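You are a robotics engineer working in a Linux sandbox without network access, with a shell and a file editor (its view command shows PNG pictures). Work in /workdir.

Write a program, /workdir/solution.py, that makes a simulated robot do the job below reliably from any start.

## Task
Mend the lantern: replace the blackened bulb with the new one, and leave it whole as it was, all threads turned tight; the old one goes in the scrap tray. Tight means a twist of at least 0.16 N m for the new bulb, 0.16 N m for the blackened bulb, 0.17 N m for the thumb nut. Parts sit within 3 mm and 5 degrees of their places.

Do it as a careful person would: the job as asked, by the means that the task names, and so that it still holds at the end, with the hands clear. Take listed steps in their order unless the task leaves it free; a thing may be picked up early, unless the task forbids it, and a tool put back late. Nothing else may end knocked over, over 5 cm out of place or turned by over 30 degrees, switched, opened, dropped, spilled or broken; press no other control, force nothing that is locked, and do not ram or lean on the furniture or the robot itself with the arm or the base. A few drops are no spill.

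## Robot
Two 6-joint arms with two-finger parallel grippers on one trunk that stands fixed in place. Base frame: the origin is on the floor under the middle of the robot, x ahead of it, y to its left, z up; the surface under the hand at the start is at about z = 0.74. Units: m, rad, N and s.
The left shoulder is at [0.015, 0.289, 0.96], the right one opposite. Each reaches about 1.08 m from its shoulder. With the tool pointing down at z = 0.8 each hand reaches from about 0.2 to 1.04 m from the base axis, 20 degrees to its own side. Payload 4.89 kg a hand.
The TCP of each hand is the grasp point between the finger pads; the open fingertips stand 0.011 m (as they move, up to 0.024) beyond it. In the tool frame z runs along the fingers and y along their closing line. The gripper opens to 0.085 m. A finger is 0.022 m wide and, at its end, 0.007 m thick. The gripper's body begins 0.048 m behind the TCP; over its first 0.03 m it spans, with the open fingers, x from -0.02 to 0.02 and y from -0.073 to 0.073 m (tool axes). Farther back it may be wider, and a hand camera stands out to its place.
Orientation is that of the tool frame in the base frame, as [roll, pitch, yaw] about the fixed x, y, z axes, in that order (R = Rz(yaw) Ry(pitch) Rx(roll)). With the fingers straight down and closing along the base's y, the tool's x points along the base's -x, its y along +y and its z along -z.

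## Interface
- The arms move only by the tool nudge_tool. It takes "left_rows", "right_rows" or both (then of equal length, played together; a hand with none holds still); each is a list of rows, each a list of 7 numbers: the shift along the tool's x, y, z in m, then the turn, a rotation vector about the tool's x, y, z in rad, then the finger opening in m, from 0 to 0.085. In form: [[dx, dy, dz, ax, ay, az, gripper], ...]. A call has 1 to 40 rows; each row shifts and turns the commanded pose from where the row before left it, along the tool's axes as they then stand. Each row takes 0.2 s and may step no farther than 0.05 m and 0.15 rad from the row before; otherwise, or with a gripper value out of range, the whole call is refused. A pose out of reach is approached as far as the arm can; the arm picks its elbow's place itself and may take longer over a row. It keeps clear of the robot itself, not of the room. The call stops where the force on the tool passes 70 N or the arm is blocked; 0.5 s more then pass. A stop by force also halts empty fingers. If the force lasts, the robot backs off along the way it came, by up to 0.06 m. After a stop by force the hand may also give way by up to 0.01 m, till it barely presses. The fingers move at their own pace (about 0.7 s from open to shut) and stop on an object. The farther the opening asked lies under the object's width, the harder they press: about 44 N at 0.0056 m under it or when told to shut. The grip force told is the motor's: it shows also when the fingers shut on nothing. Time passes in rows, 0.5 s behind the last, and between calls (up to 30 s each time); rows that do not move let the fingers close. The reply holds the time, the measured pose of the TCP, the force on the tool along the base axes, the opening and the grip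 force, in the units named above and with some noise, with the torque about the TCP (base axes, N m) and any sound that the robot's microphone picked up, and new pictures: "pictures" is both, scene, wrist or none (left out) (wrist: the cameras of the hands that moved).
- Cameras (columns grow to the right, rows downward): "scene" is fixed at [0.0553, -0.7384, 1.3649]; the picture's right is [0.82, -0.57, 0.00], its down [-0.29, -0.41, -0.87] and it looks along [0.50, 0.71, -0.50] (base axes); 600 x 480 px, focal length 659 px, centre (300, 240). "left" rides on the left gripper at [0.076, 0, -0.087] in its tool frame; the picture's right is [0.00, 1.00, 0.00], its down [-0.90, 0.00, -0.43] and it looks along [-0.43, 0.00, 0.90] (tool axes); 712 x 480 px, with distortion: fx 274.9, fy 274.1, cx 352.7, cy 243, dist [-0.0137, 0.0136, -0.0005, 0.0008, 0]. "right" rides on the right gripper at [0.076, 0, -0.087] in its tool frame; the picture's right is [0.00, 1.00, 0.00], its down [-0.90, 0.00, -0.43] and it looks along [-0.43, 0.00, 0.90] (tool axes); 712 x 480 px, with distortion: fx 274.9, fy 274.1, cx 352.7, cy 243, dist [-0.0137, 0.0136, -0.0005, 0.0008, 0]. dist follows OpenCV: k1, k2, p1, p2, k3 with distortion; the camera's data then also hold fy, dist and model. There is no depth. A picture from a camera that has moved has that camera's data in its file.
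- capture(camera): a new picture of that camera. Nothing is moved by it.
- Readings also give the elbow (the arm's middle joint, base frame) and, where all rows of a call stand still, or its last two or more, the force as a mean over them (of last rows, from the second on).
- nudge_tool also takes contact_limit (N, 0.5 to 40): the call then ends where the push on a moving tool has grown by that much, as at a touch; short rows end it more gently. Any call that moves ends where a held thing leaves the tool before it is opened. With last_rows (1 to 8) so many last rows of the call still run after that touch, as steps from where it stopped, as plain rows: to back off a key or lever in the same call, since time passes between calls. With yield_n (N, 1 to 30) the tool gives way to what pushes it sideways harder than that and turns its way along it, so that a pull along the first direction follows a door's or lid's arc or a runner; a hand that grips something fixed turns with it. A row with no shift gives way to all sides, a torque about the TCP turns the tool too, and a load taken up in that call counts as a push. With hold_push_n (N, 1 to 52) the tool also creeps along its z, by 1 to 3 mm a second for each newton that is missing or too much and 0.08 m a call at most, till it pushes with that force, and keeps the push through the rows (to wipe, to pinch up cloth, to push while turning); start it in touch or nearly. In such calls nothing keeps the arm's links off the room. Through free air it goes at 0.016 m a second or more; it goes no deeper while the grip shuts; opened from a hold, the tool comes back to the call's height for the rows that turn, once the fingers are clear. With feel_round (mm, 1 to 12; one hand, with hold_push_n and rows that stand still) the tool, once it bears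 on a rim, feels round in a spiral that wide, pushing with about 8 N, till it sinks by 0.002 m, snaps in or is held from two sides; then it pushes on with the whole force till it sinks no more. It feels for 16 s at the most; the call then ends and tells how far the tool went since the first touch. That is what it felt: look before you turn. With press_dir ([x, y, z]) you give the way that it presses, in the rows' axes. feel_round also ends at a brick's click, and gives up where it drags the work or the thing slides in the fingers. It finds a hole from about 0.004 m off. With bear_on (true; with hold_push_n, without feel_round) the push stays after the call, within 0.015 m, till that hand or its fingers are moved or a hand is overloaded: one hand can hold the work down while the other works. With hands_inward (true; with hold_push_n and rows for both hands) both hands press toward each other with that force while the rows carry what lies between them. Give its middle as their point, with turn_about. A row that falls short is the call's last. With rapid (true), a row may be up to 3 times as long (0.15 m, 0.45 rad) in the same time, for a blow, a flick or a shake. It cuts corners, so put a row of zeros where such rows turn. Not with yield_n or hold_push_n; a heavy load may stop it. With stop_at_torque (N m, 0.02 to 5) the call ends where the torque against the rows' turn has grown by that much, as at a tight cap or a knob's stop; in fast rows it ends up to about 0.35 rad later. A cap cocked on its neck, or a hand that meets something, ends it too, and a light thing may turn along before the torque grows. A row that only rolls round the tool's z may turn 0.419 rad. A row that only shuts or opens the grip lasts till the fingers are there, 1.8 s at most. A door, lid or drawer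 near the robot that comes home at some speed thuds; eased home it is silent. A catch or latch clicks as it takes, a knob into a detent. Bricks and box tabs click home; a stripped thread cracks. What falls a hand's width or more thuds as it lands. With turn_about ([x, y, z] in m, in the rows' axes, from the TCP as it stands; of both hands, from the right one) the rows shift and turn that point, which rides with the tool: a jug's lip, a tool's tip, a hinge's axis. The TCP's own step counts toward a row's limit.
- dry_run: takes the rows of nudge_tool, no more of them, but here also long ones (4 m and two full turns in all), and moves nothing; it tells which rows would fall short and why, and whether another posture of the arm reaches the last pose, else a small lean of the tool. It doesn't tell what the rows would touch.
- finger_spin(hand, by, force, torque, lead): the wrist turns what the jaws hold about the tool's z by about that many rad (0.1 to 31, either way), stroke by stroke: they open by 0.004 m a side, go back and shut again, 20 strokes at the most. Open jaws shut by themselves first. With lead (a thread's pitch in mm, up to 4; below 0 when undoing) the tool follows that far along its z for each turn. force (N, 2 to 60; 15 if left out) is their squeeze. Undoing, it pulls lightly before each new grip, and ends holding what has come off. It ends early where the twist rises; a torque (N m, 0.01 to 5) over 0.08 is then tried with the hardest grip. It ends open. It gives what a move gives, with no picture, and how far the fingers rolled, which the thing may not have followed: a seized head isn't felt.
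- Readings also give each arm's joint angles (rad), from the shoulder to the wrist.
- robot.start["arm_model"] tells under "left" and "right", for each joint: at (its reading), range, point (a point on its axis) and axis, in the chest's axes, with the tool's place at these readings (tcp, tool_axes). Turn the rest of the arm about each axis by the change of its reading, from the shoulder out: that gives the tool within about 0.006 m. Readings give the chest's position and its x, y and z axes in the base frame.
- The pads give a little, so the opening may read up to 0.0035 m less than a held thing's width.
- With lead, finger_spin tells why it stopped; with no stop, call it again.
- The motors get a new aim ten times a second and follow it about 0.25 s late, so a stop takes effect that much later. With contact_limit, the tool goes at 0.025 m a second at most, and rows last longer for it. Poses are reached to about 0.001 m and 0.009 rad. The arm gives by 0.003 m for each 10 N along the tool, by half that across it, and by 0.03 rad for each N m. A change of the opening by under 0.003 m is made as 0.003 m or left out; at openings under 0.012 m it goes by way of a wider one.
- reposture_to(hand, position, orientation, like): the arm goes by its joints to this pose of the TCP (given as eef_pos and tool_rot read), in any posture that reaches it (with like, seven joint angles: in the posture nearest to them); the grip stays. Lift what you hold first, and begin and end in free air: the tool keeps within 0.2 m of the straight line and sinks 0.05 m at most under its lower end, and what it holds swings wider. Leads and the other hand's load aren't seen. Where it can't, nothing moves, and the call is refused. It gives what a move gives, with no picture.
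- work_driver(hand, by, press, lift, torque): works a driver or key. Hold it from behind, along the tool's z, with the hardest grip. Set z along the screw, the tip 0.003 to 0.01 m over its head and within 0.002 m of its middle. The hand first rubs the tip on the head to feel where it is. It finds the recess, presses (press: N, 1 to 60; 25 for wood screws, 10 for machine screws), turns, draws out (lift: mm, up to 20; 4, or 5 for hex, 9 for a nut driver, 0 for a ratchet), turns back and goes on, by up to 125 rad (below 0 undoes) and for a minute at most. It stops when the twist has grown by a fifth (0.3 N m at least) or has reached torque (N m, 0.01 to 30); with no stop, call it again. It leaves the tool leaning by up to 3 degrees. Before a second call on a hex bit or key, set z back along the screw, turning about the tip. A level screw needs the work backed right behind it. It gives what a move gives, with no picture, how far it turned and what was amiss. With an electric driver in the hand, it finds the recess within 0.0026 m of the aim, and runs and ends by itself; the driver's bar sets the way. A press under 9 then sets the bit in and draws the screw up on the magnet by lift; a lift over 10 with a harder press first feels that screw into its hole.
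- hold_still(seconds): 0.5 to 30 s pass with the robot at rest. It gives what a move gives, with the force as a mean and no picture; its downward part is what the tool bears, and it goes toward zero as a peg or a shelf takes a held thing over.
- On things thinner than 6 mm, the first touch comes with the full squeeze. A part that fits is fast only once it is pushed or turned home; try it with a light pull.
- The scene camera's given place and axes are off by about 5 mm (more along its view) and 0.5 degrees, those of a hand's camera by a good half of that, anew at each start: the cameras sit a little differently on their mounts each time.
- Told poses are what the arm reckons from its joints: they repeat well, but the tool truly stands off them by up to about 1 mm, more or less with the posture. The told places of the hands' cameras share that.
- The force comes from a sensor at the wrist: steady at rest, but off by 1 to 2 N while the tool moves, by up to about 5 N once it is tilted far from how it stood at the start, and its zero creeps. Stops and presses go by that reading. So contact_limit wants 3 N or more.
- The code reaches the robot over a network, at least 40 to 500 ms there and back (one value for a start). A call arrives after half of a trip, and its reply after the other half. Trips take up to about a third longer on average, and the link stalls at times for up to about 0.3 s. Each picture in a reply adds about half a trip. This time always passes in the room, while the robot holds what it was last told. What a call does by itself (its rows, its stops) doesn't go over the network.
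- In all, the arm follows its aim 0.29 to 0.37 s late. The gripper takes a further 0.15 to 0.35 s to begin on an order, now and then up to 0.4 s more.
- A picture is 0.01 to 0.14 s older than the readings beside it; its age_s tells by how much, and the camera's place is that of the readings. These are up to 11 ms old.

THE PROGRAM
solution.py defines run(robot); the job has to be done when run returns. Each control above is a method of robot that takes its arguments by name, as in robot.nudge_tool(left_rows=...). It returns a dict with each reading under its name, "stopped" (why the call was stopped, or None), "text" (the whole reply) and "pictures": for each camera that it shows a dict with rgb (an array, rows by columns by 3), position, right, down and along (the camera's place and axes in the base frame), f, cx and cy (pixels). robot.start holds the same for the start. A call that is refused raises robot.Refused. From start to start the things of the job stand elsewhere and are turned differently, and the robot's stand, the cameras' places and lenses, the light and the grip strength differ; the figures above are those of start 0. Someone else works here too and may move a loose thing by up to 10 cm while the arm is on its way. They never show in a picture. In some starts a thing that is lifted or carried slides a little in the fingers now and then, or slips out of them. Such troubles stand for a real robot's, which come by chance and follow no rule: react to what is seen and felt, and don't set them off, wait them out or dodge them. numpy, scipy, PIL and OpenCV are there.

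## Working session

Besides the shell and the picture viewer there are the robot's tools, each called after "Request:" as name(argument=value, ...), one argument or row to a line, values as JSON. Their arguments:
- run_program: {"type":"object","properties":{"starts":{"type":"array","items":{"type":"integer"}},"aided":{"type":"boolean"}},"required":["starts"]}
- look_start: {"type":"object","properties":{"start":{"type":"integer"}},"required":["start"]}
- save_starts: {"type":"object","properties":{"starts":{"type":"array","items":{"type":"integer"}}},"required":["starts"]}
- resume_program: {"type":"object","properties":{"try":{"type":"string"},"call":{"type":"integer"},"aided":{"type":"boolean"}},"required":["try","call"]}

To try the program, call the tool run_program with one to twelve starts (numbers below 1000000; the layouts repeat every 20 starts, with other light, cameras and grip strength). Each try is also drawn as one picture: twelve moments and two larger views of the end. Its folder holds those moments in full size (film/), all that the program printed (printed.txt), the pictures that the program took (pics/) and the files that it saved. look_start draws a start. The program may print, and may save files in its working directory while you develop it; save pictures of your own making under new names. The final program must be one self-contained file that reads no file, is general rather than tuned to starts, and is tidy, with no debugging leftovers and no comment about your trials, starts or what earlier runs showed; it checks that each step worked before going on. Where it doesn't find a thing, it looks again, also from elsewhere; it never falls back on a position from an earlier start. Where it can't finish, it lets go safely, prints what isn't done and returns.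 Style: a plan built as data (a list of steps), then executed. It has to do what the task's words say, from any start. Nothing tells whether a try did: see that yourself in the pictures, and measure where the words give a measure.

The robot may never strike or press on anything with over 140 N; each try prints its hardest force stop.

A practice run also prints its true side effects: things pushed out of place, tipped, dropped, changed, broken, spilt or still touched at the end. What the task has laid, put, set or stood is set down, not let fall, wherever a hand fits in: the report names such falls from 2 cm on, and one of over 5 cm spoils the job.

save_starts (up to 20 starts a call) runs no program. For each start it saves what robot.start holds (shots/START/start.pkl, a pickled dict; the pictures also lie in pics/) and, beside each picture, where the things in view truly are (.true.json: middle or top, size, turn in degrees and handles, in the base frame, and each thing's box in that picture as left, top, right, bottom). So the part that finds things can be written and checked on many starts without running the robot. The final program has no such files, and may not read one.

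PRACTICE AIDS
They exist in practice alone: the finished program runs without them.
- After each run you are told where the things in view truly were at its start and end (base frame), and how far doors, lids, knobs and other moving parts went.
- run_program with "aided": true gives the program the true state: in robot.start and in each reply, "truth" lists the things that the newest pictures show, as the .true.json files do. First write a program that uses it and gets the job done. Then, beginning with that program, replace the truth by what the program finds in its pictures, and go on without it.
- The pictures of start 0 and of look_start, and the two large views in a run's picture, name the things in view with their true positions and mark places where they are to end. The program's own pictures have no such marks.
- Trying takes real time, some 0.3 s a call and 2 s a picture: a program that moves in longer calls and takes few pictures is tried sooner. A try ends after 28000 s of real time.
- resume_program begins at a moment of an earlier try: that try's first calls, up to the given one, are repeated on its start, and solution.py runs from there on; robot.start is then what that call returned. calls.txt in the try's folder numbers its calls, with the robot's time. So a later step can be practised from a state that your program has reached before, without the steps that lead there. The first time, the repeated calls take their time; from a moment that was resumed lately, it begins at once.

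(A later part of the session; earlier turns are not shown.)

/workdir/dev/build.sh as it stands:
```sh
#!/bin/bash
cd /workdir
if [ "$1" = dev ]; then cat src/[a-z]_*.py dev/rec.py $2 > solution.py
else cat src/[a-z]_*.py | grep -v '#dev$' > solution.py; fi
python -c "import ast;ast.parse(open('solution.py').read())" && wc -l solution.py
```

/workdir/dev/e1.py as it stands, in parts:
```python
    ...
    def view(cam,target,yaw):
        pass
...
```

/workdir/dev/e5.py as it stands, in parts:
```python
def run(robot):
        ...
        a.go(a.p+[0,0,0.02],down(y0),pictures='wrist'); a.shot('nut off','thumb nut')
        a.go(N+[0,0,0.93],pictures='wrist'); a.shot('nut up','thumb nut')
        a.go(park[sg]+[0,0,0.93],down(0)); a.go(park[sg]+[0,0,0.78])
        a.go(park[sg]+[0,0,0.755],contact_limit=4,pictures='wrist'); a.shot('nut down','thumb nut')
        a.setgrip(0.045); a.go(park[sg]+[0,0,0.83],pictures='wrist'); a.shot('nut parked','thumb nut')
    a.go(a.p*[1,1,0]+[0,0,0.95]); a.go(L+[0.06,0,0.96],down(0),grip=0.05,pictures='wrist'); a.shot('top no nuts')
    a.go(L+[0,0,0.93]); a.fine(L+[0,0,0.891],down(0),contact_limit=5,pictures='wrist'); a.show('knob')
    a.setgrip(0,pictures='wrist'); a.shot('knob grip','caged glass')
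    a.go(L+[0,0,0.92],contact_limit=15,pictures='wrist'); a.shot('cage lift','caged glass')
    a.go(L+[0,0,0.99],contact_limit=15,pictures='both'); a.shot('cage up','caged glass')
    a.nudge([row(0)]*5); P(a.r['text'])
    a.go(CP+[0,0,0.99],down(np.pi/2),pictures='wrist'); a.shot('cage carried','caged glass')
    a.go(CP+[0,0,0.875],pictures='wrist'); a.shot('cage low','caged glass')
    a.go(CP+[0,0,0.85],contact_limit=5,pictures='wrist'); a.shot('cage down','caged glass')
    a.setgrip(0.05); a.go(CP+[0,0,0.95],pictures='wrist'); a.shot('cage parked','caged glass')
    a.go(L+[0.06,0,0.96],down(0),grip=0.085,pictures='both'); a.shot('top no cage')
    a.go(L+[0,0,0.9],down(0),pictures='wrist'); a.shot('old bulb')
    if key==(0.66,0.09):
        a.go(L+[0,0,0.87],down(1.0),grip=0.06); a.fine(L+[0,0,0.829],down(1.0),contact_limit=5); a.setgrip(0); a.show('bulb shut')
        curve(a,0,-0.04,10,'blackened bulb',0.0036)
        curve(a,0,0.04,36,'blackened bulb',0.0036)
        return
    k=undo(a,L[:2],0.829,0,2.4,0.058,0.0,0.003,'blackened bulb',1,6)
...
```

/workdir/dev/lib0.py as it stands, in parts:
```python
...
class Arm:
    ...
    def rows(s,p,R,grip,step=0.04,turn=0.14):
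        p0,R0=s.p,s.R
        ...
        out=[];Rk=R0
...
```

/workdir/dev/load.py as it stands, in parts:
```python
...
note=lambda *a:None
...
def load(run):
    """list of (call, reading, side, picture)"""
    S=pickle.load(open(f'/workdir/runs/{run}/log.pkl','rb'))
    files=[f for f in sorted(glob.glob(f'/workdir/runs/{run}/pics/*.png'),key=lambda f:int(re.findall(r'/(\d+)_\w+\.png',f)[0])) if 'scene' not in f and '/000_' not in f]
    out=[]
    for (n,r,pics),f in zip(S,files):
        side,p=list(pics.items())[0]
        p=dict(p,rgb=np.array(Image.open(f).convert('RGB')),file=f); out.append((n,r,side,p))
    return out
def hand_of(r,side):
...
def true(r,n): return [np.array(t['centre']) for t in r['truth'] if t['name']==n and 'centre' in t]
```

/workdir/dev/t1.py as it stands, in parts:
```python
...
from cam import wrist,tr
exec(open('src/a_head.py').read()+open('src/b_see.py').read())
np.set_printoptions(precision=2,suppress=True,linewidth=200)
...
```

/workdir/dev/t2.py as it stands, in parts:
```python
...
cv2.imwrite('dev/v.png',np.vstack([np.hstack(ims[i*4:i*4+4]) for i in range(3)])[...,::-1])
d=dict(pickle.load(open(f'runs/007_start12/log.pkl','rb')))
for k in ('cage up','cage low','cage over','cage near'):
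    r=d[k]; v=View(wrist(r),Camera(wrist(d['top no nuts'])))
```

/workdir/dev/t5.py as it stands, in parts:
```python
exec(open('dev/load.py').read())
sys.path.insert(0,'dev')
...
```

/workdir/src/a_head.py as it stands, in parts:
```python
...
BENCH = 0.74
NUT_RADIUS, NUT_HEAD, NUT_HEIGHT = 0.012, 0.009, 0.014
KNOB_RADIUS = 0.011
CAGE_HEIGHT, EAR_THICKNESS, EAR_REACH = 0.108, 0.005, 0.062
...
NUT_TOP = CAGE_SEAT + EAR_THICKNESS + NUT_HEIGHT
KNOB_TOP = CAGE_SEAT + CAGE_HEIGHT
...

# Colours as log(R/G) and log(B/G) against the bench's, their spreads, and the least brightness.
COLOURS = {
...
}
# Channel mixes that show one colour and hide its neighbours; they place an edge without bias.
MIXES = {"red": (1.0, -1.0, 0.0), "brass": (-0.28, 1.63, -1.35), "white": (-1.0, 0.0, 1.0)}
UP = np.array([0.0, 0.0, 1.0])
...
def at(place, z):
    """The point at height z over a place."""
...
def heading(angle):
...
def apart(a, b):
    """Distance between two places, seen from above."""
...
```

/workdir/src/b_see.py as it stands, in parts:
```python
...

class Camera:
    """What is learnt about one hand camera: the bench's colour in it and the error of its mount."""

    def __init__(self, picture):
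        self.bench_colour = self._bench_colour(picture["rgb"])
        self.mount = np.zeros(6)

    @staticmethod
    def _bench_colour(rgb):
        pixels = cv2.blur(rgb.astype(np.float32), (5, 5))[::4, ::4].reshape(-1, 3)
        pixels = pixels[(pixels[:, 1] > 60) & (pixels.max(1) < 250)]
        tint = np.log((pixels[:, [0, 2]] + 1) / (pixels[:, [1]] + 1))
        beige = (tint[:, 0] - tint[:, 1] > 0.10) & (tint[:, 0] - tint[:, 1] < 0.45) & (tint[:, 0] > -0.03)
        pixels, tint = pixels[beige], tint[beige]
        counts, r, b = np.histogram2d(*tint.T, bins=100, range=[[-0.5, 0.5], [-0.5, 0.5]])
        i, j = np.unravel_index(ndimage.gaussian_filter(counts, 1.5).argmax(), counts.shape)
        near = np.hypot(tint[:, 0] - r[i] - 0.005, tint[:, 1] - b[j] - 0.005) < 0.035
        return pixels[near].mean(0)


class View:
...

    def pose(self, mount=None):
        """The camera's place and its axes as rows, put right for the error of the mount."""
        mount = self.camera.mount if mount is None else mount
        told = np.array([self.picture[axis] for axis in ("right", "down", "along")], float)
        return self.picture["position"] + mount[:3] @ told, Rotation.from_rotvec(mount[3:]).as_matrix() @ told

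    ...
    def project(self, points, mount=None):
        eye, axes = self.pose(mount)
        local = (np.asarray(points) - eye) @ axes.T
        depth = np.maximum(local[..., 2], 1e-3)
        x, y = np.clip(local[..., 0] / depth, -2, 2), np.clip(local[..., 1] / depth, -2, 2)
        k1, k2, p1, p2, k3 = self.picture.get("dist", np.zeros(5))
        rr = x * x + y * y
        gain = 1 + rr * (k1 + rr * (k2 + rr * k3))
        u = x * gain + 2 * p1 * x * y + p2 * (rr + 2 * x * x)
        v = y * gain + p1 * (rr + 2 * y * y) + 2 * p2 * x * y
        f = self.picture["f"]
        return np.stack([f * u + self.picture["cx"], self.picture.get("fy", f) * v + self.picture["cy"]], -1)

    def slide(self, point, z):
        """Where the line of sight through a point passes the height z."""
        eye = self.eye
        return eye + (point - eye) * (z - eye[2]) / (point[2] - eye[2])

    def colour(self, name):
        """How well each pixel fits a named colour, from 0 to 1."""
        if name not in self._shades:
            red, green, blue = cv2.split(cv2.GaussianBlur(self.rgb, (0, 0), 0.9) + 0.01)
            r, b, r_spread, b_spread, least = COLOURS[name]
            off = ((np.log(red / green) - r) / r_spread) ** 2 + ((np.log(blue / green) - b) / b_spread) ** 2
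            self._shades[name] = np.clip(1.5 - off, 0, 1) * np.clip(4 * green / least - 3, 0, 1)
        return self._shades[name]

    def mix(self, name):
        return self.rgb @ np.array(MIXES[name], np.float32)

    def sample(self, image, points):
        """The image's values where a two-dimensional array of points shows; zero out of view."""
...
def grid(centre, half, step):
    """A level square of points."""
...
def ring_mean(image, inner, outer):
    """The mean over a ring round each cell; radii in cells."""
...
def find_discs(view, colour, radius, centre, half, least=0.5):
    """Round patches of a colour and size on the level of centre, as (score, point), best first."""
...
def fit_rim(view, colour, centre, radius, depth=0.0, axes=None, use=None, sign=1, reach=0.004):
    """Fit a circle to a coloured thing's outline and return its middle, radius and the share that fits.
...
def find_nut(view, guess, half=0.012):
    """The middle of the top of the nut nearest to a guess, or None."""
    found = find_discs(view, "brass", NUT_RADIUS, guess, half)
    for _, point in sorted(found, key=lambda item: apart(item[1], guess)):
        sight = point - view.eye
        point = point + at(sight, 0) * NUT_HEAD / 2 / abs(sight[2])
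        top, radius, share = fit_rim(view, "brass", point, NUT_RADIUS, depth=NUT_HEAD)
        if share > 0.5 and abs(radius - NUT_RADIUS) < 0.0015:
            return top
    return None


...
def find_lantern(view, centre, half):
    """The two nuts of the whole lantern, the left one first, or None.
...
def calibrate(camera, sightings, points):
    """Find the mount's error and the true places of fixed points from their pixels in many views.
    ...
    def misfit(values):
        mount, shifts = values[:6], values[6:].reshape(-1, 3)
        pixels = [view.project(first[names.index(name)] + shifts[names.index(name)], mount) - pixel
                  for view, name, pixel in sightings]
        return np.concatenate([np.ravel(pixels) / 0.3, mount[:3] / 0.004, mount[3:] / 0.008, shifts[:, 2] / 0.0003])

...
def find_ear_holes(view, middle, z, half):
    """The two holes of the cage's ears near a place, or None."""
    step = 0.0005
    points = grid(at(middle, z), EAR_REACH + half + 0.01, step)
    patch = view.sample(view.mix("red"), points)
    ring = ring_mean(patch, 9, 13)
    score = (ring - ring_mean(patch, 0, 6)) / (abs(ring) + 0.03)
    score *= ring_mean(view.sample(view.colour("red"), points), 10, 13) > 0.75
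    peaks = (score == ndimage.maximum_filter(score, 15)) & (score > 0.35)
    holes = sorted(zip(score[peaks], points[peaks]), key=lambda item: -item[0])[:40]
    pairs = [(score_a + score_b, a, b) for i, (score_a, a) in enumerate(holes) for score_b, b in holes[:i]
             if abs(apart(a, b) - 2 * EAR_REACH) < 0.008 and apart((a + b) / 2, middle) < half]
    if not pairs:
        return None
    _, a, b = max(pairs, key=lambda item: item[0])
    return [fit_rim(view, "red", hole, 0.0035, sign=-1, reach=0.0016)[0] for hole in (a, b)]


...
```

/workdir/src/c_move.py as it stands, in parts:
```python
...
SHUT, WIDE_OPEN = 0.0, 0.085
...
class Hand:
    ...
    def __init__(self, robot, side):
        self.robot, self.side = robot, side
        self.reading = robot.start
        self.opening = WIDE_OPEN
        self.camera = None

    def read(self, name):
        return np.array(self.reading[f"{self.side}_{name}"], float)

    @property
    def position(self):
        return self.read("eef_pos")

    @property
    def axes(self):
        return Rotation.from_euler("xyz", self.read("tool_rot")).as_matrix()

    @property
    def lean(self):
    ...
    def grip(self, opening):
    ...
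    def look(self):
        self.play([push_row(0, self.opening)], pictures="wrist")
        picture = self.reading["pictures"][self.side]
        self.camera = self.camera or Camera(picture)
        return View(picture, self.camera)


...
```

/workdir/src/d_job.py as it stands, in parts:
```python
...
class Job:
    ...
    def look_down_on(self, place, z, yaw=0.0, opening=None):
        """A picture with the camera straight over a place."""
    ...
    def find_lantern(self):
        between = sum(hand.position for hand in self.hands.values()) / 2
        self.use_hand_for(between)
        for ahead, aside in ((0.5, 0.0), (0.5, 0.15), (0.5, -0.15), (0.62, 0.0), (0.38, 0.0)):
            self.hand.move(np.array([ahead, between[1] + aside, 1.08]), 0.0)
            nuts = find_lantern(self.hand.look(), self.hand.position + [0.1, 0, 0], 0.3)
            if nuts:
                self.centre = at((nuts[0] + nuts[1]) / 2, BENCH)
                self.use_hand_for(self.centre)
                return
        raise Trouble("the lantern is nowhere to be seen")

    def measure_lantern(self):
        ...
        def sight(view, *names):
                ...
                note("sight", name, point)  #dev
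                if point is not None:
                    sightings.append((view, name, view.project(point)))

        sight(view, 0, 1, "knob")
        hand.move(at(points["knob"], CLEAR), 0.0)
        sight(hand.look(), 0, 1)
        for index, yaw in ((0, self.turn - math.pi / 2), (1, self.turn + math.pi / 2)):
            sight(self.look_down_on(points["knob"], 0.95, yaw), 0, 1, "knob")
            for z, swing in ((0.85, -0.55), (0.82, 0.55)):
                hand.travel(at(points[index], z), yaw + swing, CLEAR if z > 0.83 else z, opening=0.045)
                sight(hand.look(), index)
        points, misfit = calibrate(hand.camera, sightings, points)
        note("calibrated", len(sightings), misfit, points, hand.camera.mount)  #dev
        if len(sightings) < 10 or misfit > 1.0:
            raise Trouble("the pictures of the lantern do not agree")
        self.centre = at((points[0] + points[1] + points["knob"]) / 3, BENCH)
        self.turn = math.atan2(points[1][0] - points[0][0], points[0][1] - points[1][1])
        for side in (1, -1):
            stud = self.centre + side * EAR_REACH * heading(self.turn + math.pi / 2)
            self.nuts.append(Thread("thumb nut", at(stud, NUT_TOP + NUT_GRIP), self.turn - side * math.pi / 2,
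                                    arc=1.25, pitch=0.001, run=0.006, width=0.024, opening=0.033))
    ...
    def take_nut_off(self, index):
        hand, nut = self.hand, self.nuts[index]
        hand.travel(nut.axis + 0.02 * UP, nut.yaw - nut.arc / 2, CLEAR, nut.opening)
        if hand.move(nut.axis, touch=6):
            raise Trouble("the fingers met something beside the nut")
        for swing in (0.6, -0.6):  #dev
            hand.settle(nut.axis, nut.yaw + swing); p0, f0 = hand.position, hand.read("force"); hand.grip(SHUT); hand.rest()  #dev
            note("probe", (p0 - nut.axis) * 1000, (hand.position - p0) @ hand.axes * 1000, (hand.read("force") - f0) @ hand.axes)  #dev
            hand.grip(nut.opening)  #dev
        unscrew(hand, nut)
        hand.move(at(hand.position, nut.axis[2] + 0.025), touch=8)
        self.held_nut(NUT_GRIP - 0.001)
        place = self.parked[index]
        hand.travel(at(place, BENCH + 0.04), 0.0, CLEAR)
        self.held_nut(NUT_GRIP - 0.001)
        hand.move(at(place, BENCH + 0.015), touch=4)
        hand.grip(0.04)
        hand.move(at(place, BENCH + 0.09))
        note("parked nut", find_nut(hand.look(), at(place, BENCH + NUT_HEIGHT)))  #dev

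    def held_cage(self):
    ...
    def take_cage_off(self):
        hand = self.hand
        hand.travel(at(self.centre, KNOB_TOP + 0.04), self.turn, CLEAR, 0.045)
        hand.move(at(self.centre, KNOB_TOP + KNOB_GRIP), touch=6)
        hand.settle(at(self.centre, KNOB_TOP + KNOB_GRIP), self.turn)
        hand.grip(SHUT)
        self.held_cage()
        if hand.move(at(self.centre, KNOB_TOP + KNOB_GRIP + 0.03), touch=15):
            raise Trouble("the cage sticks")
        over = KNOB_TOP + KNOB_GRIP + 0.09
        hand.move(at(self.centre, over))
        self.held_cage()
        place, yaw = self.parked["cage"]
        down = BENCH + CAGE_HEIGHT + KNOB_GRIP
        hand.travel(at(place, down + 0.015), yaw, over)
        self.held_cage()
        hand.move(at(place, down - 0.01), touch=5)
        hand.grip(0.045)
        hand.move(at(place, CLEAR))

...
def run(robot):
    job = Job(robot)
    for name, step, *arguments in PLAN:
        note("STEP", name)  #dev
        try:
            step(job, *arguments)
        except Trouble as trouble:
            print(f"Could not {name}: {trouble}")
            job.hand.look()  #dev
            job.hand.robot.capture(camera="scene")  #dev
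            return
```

```bash
cd /workdir
python - <<'E'
s=open('src/b_see.py').read()
a=s.index('class Camera:'); b=s.index('    @property\n    def eye')
s=s[:a]+'''def bench_colour(rgb):
    """The commonest warm, bright colour round the middle of a picture."""
    height, width = rgb.shape[:2]
    middle = rgb[height // 5:height * 2 // 3, width // 5:width * 4 // 5]
    pixels = cv2.blur(middle.astype(np.float32), (5, 5))[::3, ::3].reshape(-1, 3) + 1
    tint = np.log(pixels[:, [0, 2]] / pixels[:, [1]])
    warmth = tint[:, 0] - tint[:, 1]
    weights = np.clip((warmth - 0.08) / 0.1, 0, 1) * (warmth < 0.45) * (tint[:, 0] > -0.03) * pixels[:, 1] ** 2
    counts, r, b = np.histogram2d(*tint.T, bins=100, range=[[-0.5, 0.5], [-0.5, 0.5]], weights=weights + 1e-6)
    i, j = np.unravel_index(ndimage.gaussian_filter(counts, 1.5).argmax(), counts.shape)
    near = np.hypot(tint[:, 0] - r[i] - 0.005, tint[:, 1] - b[j] - 0.005) < 0.035
    return np.average(pixels, axis=0, weights=near * weights + 1e-6)


class Camera:
    """A hand camera: its told seat on the tool, the error of that seat, and the bench's colour in it."""

    def __init__(self, picture, tool_position, tool_axes):
        self.seat = (picture["position"] - tool_position) @ tool_axes
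        self.axes = np.array([picture[axis] for axis in ("right", "down", "along")]) @ tool_axes
        self.error = np.zeros(6)
        self.bench_colour = None


class View:
    """A picture, with the geometry to go between its pixels and the room."""

    def __init__(self, picture, camera, tool_position, tool_axes):
        self.picture, self.camera = picture, camera
        self.tool_position, self.tool_axes = tool_position, tool_axes
        if camera.bench_colour is None:
            camera.bench_colour = bench_colour(picture["rgb"])
        self.rgb = (picture["rgb"] / camera.bench_colour).astype(np.float32)
        self._shades = {}

    def pose(self, error=None):
        """The camera's place, and its axes as rows."""
        error = self.camera.error if error is None else error
        axes = Rotation.from_rotvec(error[3:]).as_matrix() @ self.camera.axes @ self.tool_axes.T
        return self.tool_position + self.tool_axes @ (self.camera.seat + error[:3]), axes

'''+s[b:]
s=s.replace('mount=None','error=None').replace('self.pose(mount)','self.pose(error)').replace('camera.mount','camera.error')
s=s.replace('mount, shifts =','error, shifts =').replace(', mount) - pixel',', error) - pixel').replace('mount[:3] / 0.004, mount[3:]','error[:3] / 0.004, error[3:]')
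open('src/b_see.py','w').write(s)
s=open('src/c_move.py').read()
s=s.replace('        self.camera = None\n','        self.camera = Camera(robot.start["pictures"][side], self.position, self.axes)\n')
s=s.replace('''        picture = self.reading["pictures"][self.side]
        self.camera = self.camera or Camera(picture)
        return View(picture, self.camera)
''','''        return View(self.reading["pictures"][self.side], self.camera, self.position, self.axes)
''')
open('src/c_move.py','w').write(s)
s=open('src/d_job.py').read()
s=s.replace('hand.camera.mount','hand.camera.error')
s=s.replace('''            nuts = find_lantern(self.hand.look()''','''            self.hand.camera.bench_colour = None
            nuts = find_lantern(self.hand.look()''')
s=s.replace('''        hand.grip(SHUT)
        self.held_cage()
        if hand.move''','''        hand.grip(SHUT)
        if hand.move''')
s=s.replace('''        self.held_cage()
        if hand.position[2] > seat''','''        hand.look()  #dev
        if hand.position[2] > seat''')
open('src/d_job.py','w').write(s)
E
cat >> dev/load.py <<'E'
def views(run,error=None):
    D=load(run); cams={}; out={}
    for n,r,side,p in D:
        h=hand_of(r,side)
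        if side not in cams: cams[side]=Camera(p,h.position,h.axes)
        v=View(p,cams[side],h.position,h.axes); v.r=r; v.hand=h; out[n]=v
    return out
def recal(V,n=9):
    """repeat the calibration offline"""
    vs=list(V.values()); cam=vs[1].camera
    L=true(vs[1].r,'caged glass')[0]*[1,1,0]
    pts={0:L+[0,.062,NUT_TOP],1:L+[0,-.062,NUT_TOP],'k':L+[0,0,KNOB_TOP]}; S=[]; miss=[]
    for i,(v,names) in enumerate(zip(vs[1:n],((0,1,'k'),(0,1),(0,1,'k'),(0,),(0,),(0,1,'k'),(1,),(1,)))):
        for nm in names:
            q=(find_knob if nm=='k' else find_nut)(v,pts[nm])
            if q is None: miss.append((i,nm))
            else: S.append((v,nm,v.project(q)))
    pts,e=calibrate(cam,S,pts); return L,pts,e,miss,S
def patch(v,c,half=0.024,step=0.0002,what=None):
    g=grid(c,half,step)
    if what is None: im=np.dstack([v.sample(v.rgb[...,k],g) for k in range(3)])*170
    else: im=np.dstack([v.sample(what,g)]*3)*255
    return np.clip(im,0,255).astype(np.uint8)
def save(rows,f='dev/v.png'): cv2.imwrite(f,np.vstack([np.hstack(r) for r in rows])[...,::-1])
E
cat > dev/t4.py <<'E'
exec(open('dev/load.py').read())
V=views('009_start20'); L,pts,e,miss,S=recal(V)
print(e,miss,[(p-L)[:2]*1e3 for p in pts.values()])
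print(np.array([v.project(pts[nm])-px for v,nm,px in S]).T)
cols=[]
for n,v in V.items():
    if n==22: c=pts[1]
    elif n>30 and v.hand.width<0.026 and v.hand.width>0.023: c=v.hand.position-0.0115*UP
    else: continue
    q=find_nut(v,c); print(n,None if q is None else (q-v.hand.position)@v.hand.axes*1e3,[round(s,2) for s,_ in find_discs(v,'brass',NUT_RADIUS,c,.012,0.1)],fit_rim(v,'brass',c,NUT_RADIUS,NUT_HEAD)[1:])
    cols.append([patch(v,c),patch(v,c,what=v.colour('brass')),patch(v,c,what=v.mix('brass')*2)])
save(list(zip(*cols)))
print([bench_colour(p['rgb']) for _,_,_,p in load('009_start21')])
E
python dev/t4.py
```

```text
0.4143209259164697 [(7, 1)] [array([ 0.01, 62.9 ]), array([ -0.04, -61.6 ]), array([-0.07,  0.56])]
[[-0.2  -0.23 -0.4   0.16  0.1   0.17  0.12  0.15 -1.38  0.71  0.08  0.02  0.01 -0.11]
 [-0.17 -0.28 -0.13  0.06  0.02  1.38 -0.22 -0.1  -0.02 -0.14 -0.01 -0.17  0.17  0.2 ]]
22 None [0.22, 0.11] (np.float64(0.012148852609263301), 0.5694444444444444)
103 [-0.9  0.1 11.5] [0.95] (np.float64(0.011725628001762786), 0.8611111111111112)
107 [-0.82  0.08 11.5 ] [0.95] (np.float64(0.011602328518024141), 0.875)
191 None [0.31] (np.float64(0.012117083755540653), 0.875)
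195 [-0.03 -0.   11.5 ] [0.95] (np.float64(0.01166986672559324), 0.9027777777777778)
[array([180.2 , 160.71, 137.71], dtype=float32), array([171.6 , 152.98, 131.06], dtype=float32), array([186.14, 166.15, 142.45], dtype=float32), array([181.78, 162.06, 138.71], dtype=float32), array([172.42, 153.67, 131.5 ], dtype=float32), array([186.06, 165.91, 142.1 ], dtype=float32)]
```

View /workdir/dev/v.png

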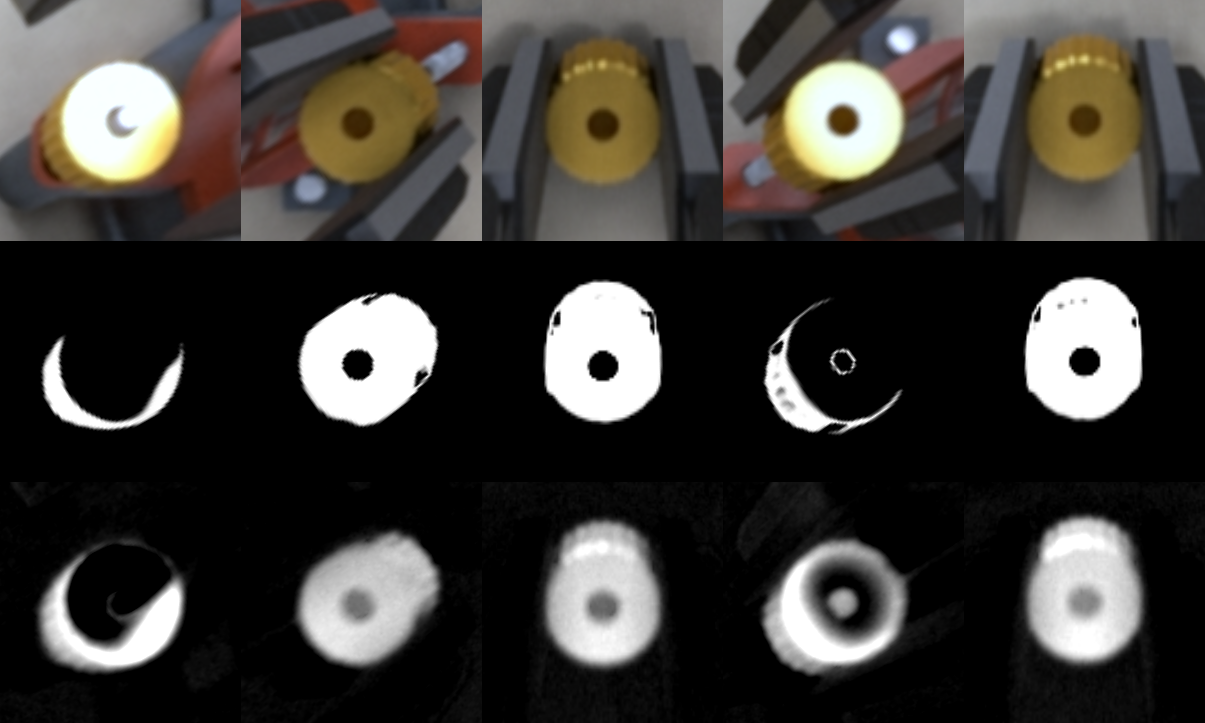

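```bash
cd /workdir && python - <<'E'
s=open('src/b_see.py').read()
s=s.replace('''            self._shades[name] = np.clip(1.5 - off, 0, 1) * np.clip(4 * green / least - 3, 0, 1)
        return self._shades[name]

    def mix(self, name):
        return self.rgb @ np.array(MIXES[name], np.float32)
''','''            fit = np.clip(1.5 - off, 0, 1) * np.clip(4 * green / least - 3, 0, 1)
            self._shades[name] = np.maximum(fit, self.glare()) if name == "brass" else fit
        return self._shades[name]

    def mix(self, name):
        mixed = self.rgb @ np.array(MIXES[name], np.float32)
        return np.maximum(mixed, self.glare()) if name == "brass" else mixed

    def glare(self):
        """Where a lamp's mirror image has washed out the colour, as it does on brass."""
        return np.clip((self.picture["rgb"][..., :2].mean(2, dtype=np.float32) - 215) / 25, 0, 1)
''')
open('src/b_see.py','w').write(s)
E
cat > dev/t4.py <<'E'
exec(open('dev/load.py').read())
V=views('009_start20')
for NUT_HEAD in (0.008,0.009,0.010,0.011,0.0095):
    L,pts,e,miss,S=recal(V)
    print(NUT_HEAD,e,miss,[(p-L)[:2]*1e3 for p in pts.values()],[(find_nut(V[n],V[n].hand.position-0.0115*UP)-V[n].hand.position)@V[n].hand.axes*1e3 for n in (103,107,191,195)])
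print(np.array([v.project(pts[nm])-px for v,nm,px in S]).T)
cols=[]
for v,nm,px in S:
    c=pts[nm]; q=(find_knob if nm=='k' else find_nut)(v,c); im=patch(v,c)
    cv2.circle(im,tuple(int(round(x*16)) for x in (120+(q-c)[[1,0]]/.0002)),(55 if nm=='k' else 60)*16,(0,255,0),1,cv2.LINE_AA,4); cols.append(im)
cols+=[cols[0]*0]*(16-len(cols))
save([cols[:8],cols[8:]])
E
python dev/t4.py
```

```text
0.008 0.3974531978906079 [] [array([-0.02, 62.91]), array([  0.1 , -61.53]), array([-0.07,  0.56])] [array([-0.87,  0.21, 11.5 ]), array([-0.77,  0.21, 11.5 ]), array([ 0.29,  0.15, 11.5 ]), array([ 0.  ,  0.13, 11.5 ])]
0.009 0.419391792826392 [] [array([-0.01, 62.92]), array([  0.13, -61.57]), array([-0.07,  0.56])] [array([-0.96,  0.23, 11.5 ]), array([-0.86,  0.2 , 11.5 ]), array([ 0.2 ,  0.14, 11.5 ]), array([-0.08,  0.12, 11.5 ])]
0.01 0.4290595070039226 [] [array([-0.02, 62.92]), array([  0.15, -61.6 ]), array([-0.07,  0.55])] [array([-1.04,  0.25, 11.5 ]), array([-0.94,  0.22, 11.5 ]), array([ 0.14,  0.16, 11.5 ]), array([-0.15,  0.11, 11.5 ])]
0.011 0.4533242306068687 [] [array([-0.03, 62.92]), array([  0.2 , -61.64]), array([-0.07,  0.54])] [array([-1.11,  0.24, 11.5 ]), array([-0.99,  0.23, 11.5 ]), array([ 0.08,  0.18, 11.5 ]), array([-0.19,  0.11, 11.5 ])]
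0.0095 0.42913428897231154 [] [array([-0.01, 62.92]), array([  0.13, -61.58]), array([-0.07,  0.55])] [array([-0.99,  0.24, 11.5 ]), array([-0.89,  0.22, 11.5 ]), array([ 0.18,  0.15, 11.5 ]), array([-0.1 ,  0.12, 11.5 ])]
[[-0.18 -0.15 -0.42  0.03  0.08  0.26  0.22  0.13 -1.59  0.44  0.05 -0.11 -0.02 -0.53  0.34]
 [-0.16 -0.22 -0.15  0.04  0.02  1.4  -0.3  -0.13 -0.11 -0.35 -0.07 -0.18  0.14  0.28  0.41]]
```

View /workdir/dev/v.png

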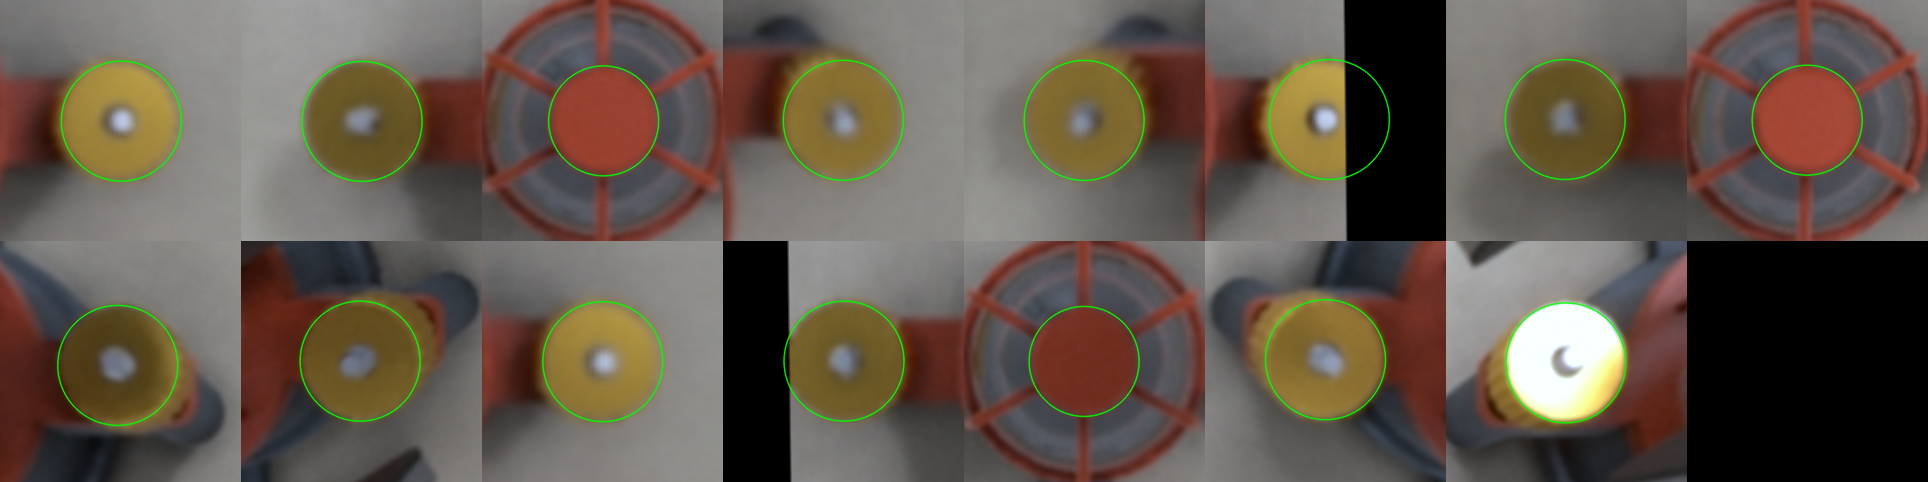

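```bash
cd /workdir && python - <<'E'
s=open('src/b_see.py').read()
s=s.replace('''    def slide(self, point, z):''','''    def shows(self, point, radius):
        """Whether a level disc lies wholly in the picture."""
        pixels = self.project(grid(point, radius, radius))
        return bool(((pixels > 2) & (pixels < np.array(self.rgb.shape[1::-1]) - 3)).all())

    def slide(self, point, z):''')
s=s.replace("if share > 0.5 and abs(radius - NUT_RADIUS) < 0.0015:","if share > 0.5 and abs(radius - NUT_RADIUS) < 0.0015 and view.shows(top, radius):")
open('src/b_see.py','w').write(s)
s=open('src/d_job.py').read()
s=s.replace('''sight(self.look_down_on(points["knob"], 0.95, yaw), 0, 1, "knob")''','''sight(self.look_down_on(points["knob"] - 0.02 * heading(yaw), 0.95, yaw), 0, 1, "knob")''')
open('src/d_job.py','w').write(s)
s=open('src/a_head.py').read()
s=s.replace("0.012, 0.009, 0.014","0.012, 0.0085, 0.014")
open('src/a_head.py','w').write(s)
E
cat > dev/t4.py <<'E'
exec(open('dev/load.py').read())
cols=[]
for run in ('007_start8','007_start12'):
  d=dict(pickle.load(open(f'runs/{run}/log.pkl','rb'))); cam=None
  for k in ('top no nuts','cage lift','cage up','cage low','cage parked','cage near'):
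    if k not in d: continue
    r=d[k]; side=[s for s in r['pictures'] if s!='scene'][0]; h=hand_of(r,side); p=r['pictures'][side]
    cam=cam or Camera(p,h.position,h.axes); v=View(p,cam,h.position,h.axes)
    if k=='top no nuts': continue
    C=true(r,'caged glass')[0]; z=C[2]-0.054+0.0025
    H=find_ear_holes(v,C,z,0.03); print(run,k,None if H is None else (((H[0]+H[1])/2-C)[:2]*1e3,apart(*H)))
    q=at(C,z)+EAR_REACH*heading(h.yaw+math.pi/2)
    pts=grid(q,0.012,0.0005); pa=v.sample(v.mix('red'),pts); ring=ring_mean(pa,9,13); sc=(ring-ring_mean(pa,0,6))/(abs(ring)+.03); i=np.unravel_index(sc[12:-12,12:-12].argmax(),(25,25)); i=(i[0]+12,i[1]+12)
    print('   ',sc[i],ring_mean(v.sample(v.colour('red'),pts),10,13)[i],fit_rim(v,'red',pts[i],0.0035,sign=-1,reach=.0016)[1:])
    cols.append([patch(v,q,.016),patch(v,q,.016,what=v.colour('red'))])
save(list(zip(*cols)))
E
python dev/t4.py
```

```text
007_start8 cage lift (array([-3.12, -2.37]), 0.12535886032477242)
    0.6977969 1.0 (np.float64(0.0030941390011404125), 1.0)
007_start8 cage up (array([-3.61, -2.36]), 0.12507893225314615)
    0.7324997 0.9999412 (np.float64(0.003179171033237688), 1.0)
007_start8 cage low (array([ 1.81, -2.81]), 0.12576211574629945)
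    0.7203078 0.9898388 (np.float64(0.0031122466977640804), 1.0)
007_start8 cage parked (array([ 1.7 , -2.75]), 0.12511892484408066)
    0.5507295 0.81535304 (np.float64(0.002852578683554828), 1.0)
007_start12 cage lift None
    0.97644377 0.7351649 (np.float64(0.0041726335569531835), 0.8194444444444444)
007_start12 cage up None
    0.7236146 1.0 (np.float64(0.0029558498520613256), 1.0)
007_start12 cage low None
    0.710901 0.00012004681 (np.float64(0.0030236018979556637), 1.0)
007_start12 cage parked None
    0.5954016 0.19061154 (np.float64(0.0028996017501697387), 1.0)
007_start12 cage near None
    0.71449214 1.0 (np.float64(0.0031958397812357044), 1.0)
```

View /workdir/dev/v.png

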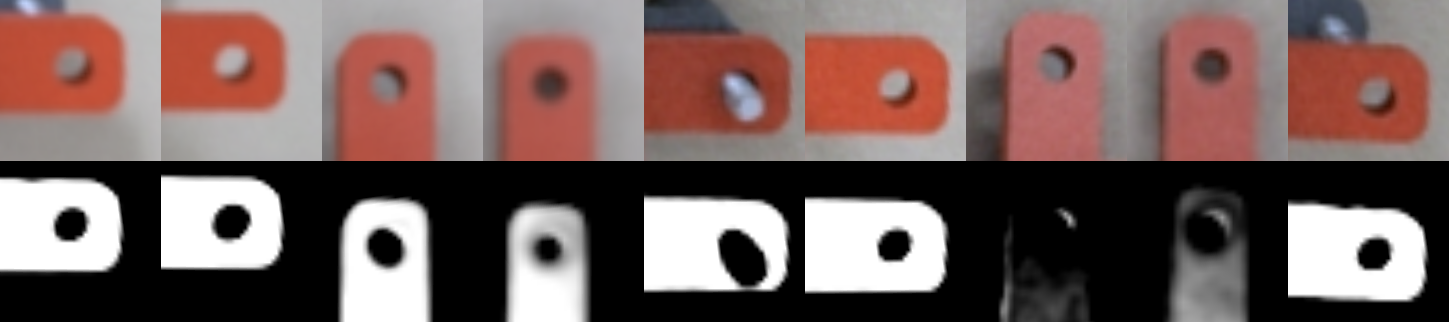

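```bash
cd /workdir && python - <<'E'
s=open('src/a_head.py').read()
a=s.index('# Colours as'); b=s.index('# Channel mixes')
s=s[:a]+'''# Each colour's shades: log(R/G) and log(B/G) against the bench's, their spreads, and the least brightness.
COLOURS = {
    "bench": [(0.0, 0.0, 0.05, 0.07, 0.40)],
    "tape": [(0.04, -0.32, 0.06, 0.32, 0.50)],
    "red": [(0.86, -0.35, 0.35, 0.45, 0.08), (0.45, -0.02, 0.20, 0.17, 0.45)],
    "brass": [(0.20, -0.78, 0.17, 0.36, 0.12), (0.05, -0.40, 0.15, 0.30, 1.35)],
    "yellow": [(0.17, -1.60, 0.17, 0.55, 0.20)],
    "white": [(-0.07, 0.11, 0.06, 0.08, 0.55)],
    "wood": [(0.20, -0.24, 0.09, 0.13, 0.20)],
}
'''+s[b:]
open('src/a_head.py','w').write(s)
s=open('src/b_see.py').read()
a=s.index('            r, b, r_spread'); b=s.index('        return self._shades[name]')
s=s[:a]+'''            fit = self.glare() if name == "brass" else 0 * green
            for r, b, r_spread, b_spread, least in COLOURS[name]:
                off = ((np.log(red / green) - r) / r_spread) ** 2 + ((np.log(blue / green) - b) / b_spread) ** 2
                fit = np.maximum(fit, np.clip(1.5 - off, 0, 1) * np.clip(4 * green / least - 3, 0, 1))
            self._shades[name] = fit
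'''+s[b:]
s=s.replace('hole, 0.0035, sign','hole, 0.0031, sign')
open('src/b_see.py','w').write(s)
E
python dev/t4.py | cut -c1-100 | tail -6; dev/build.sh dev
```

```text
007_start12 cage low None
    0.710901 0.9999297 (np.float64(0.0030215710376576463), 1.0)
007_start12 cage parked None
    0.5954016 0.9999582 (np.float64(0.002899591894402296), 1.0)
007_start12 cage near None
    0.71449214 1.0 (np.float64(0.0031971924820152313), 1.0)
936 solution.py
```

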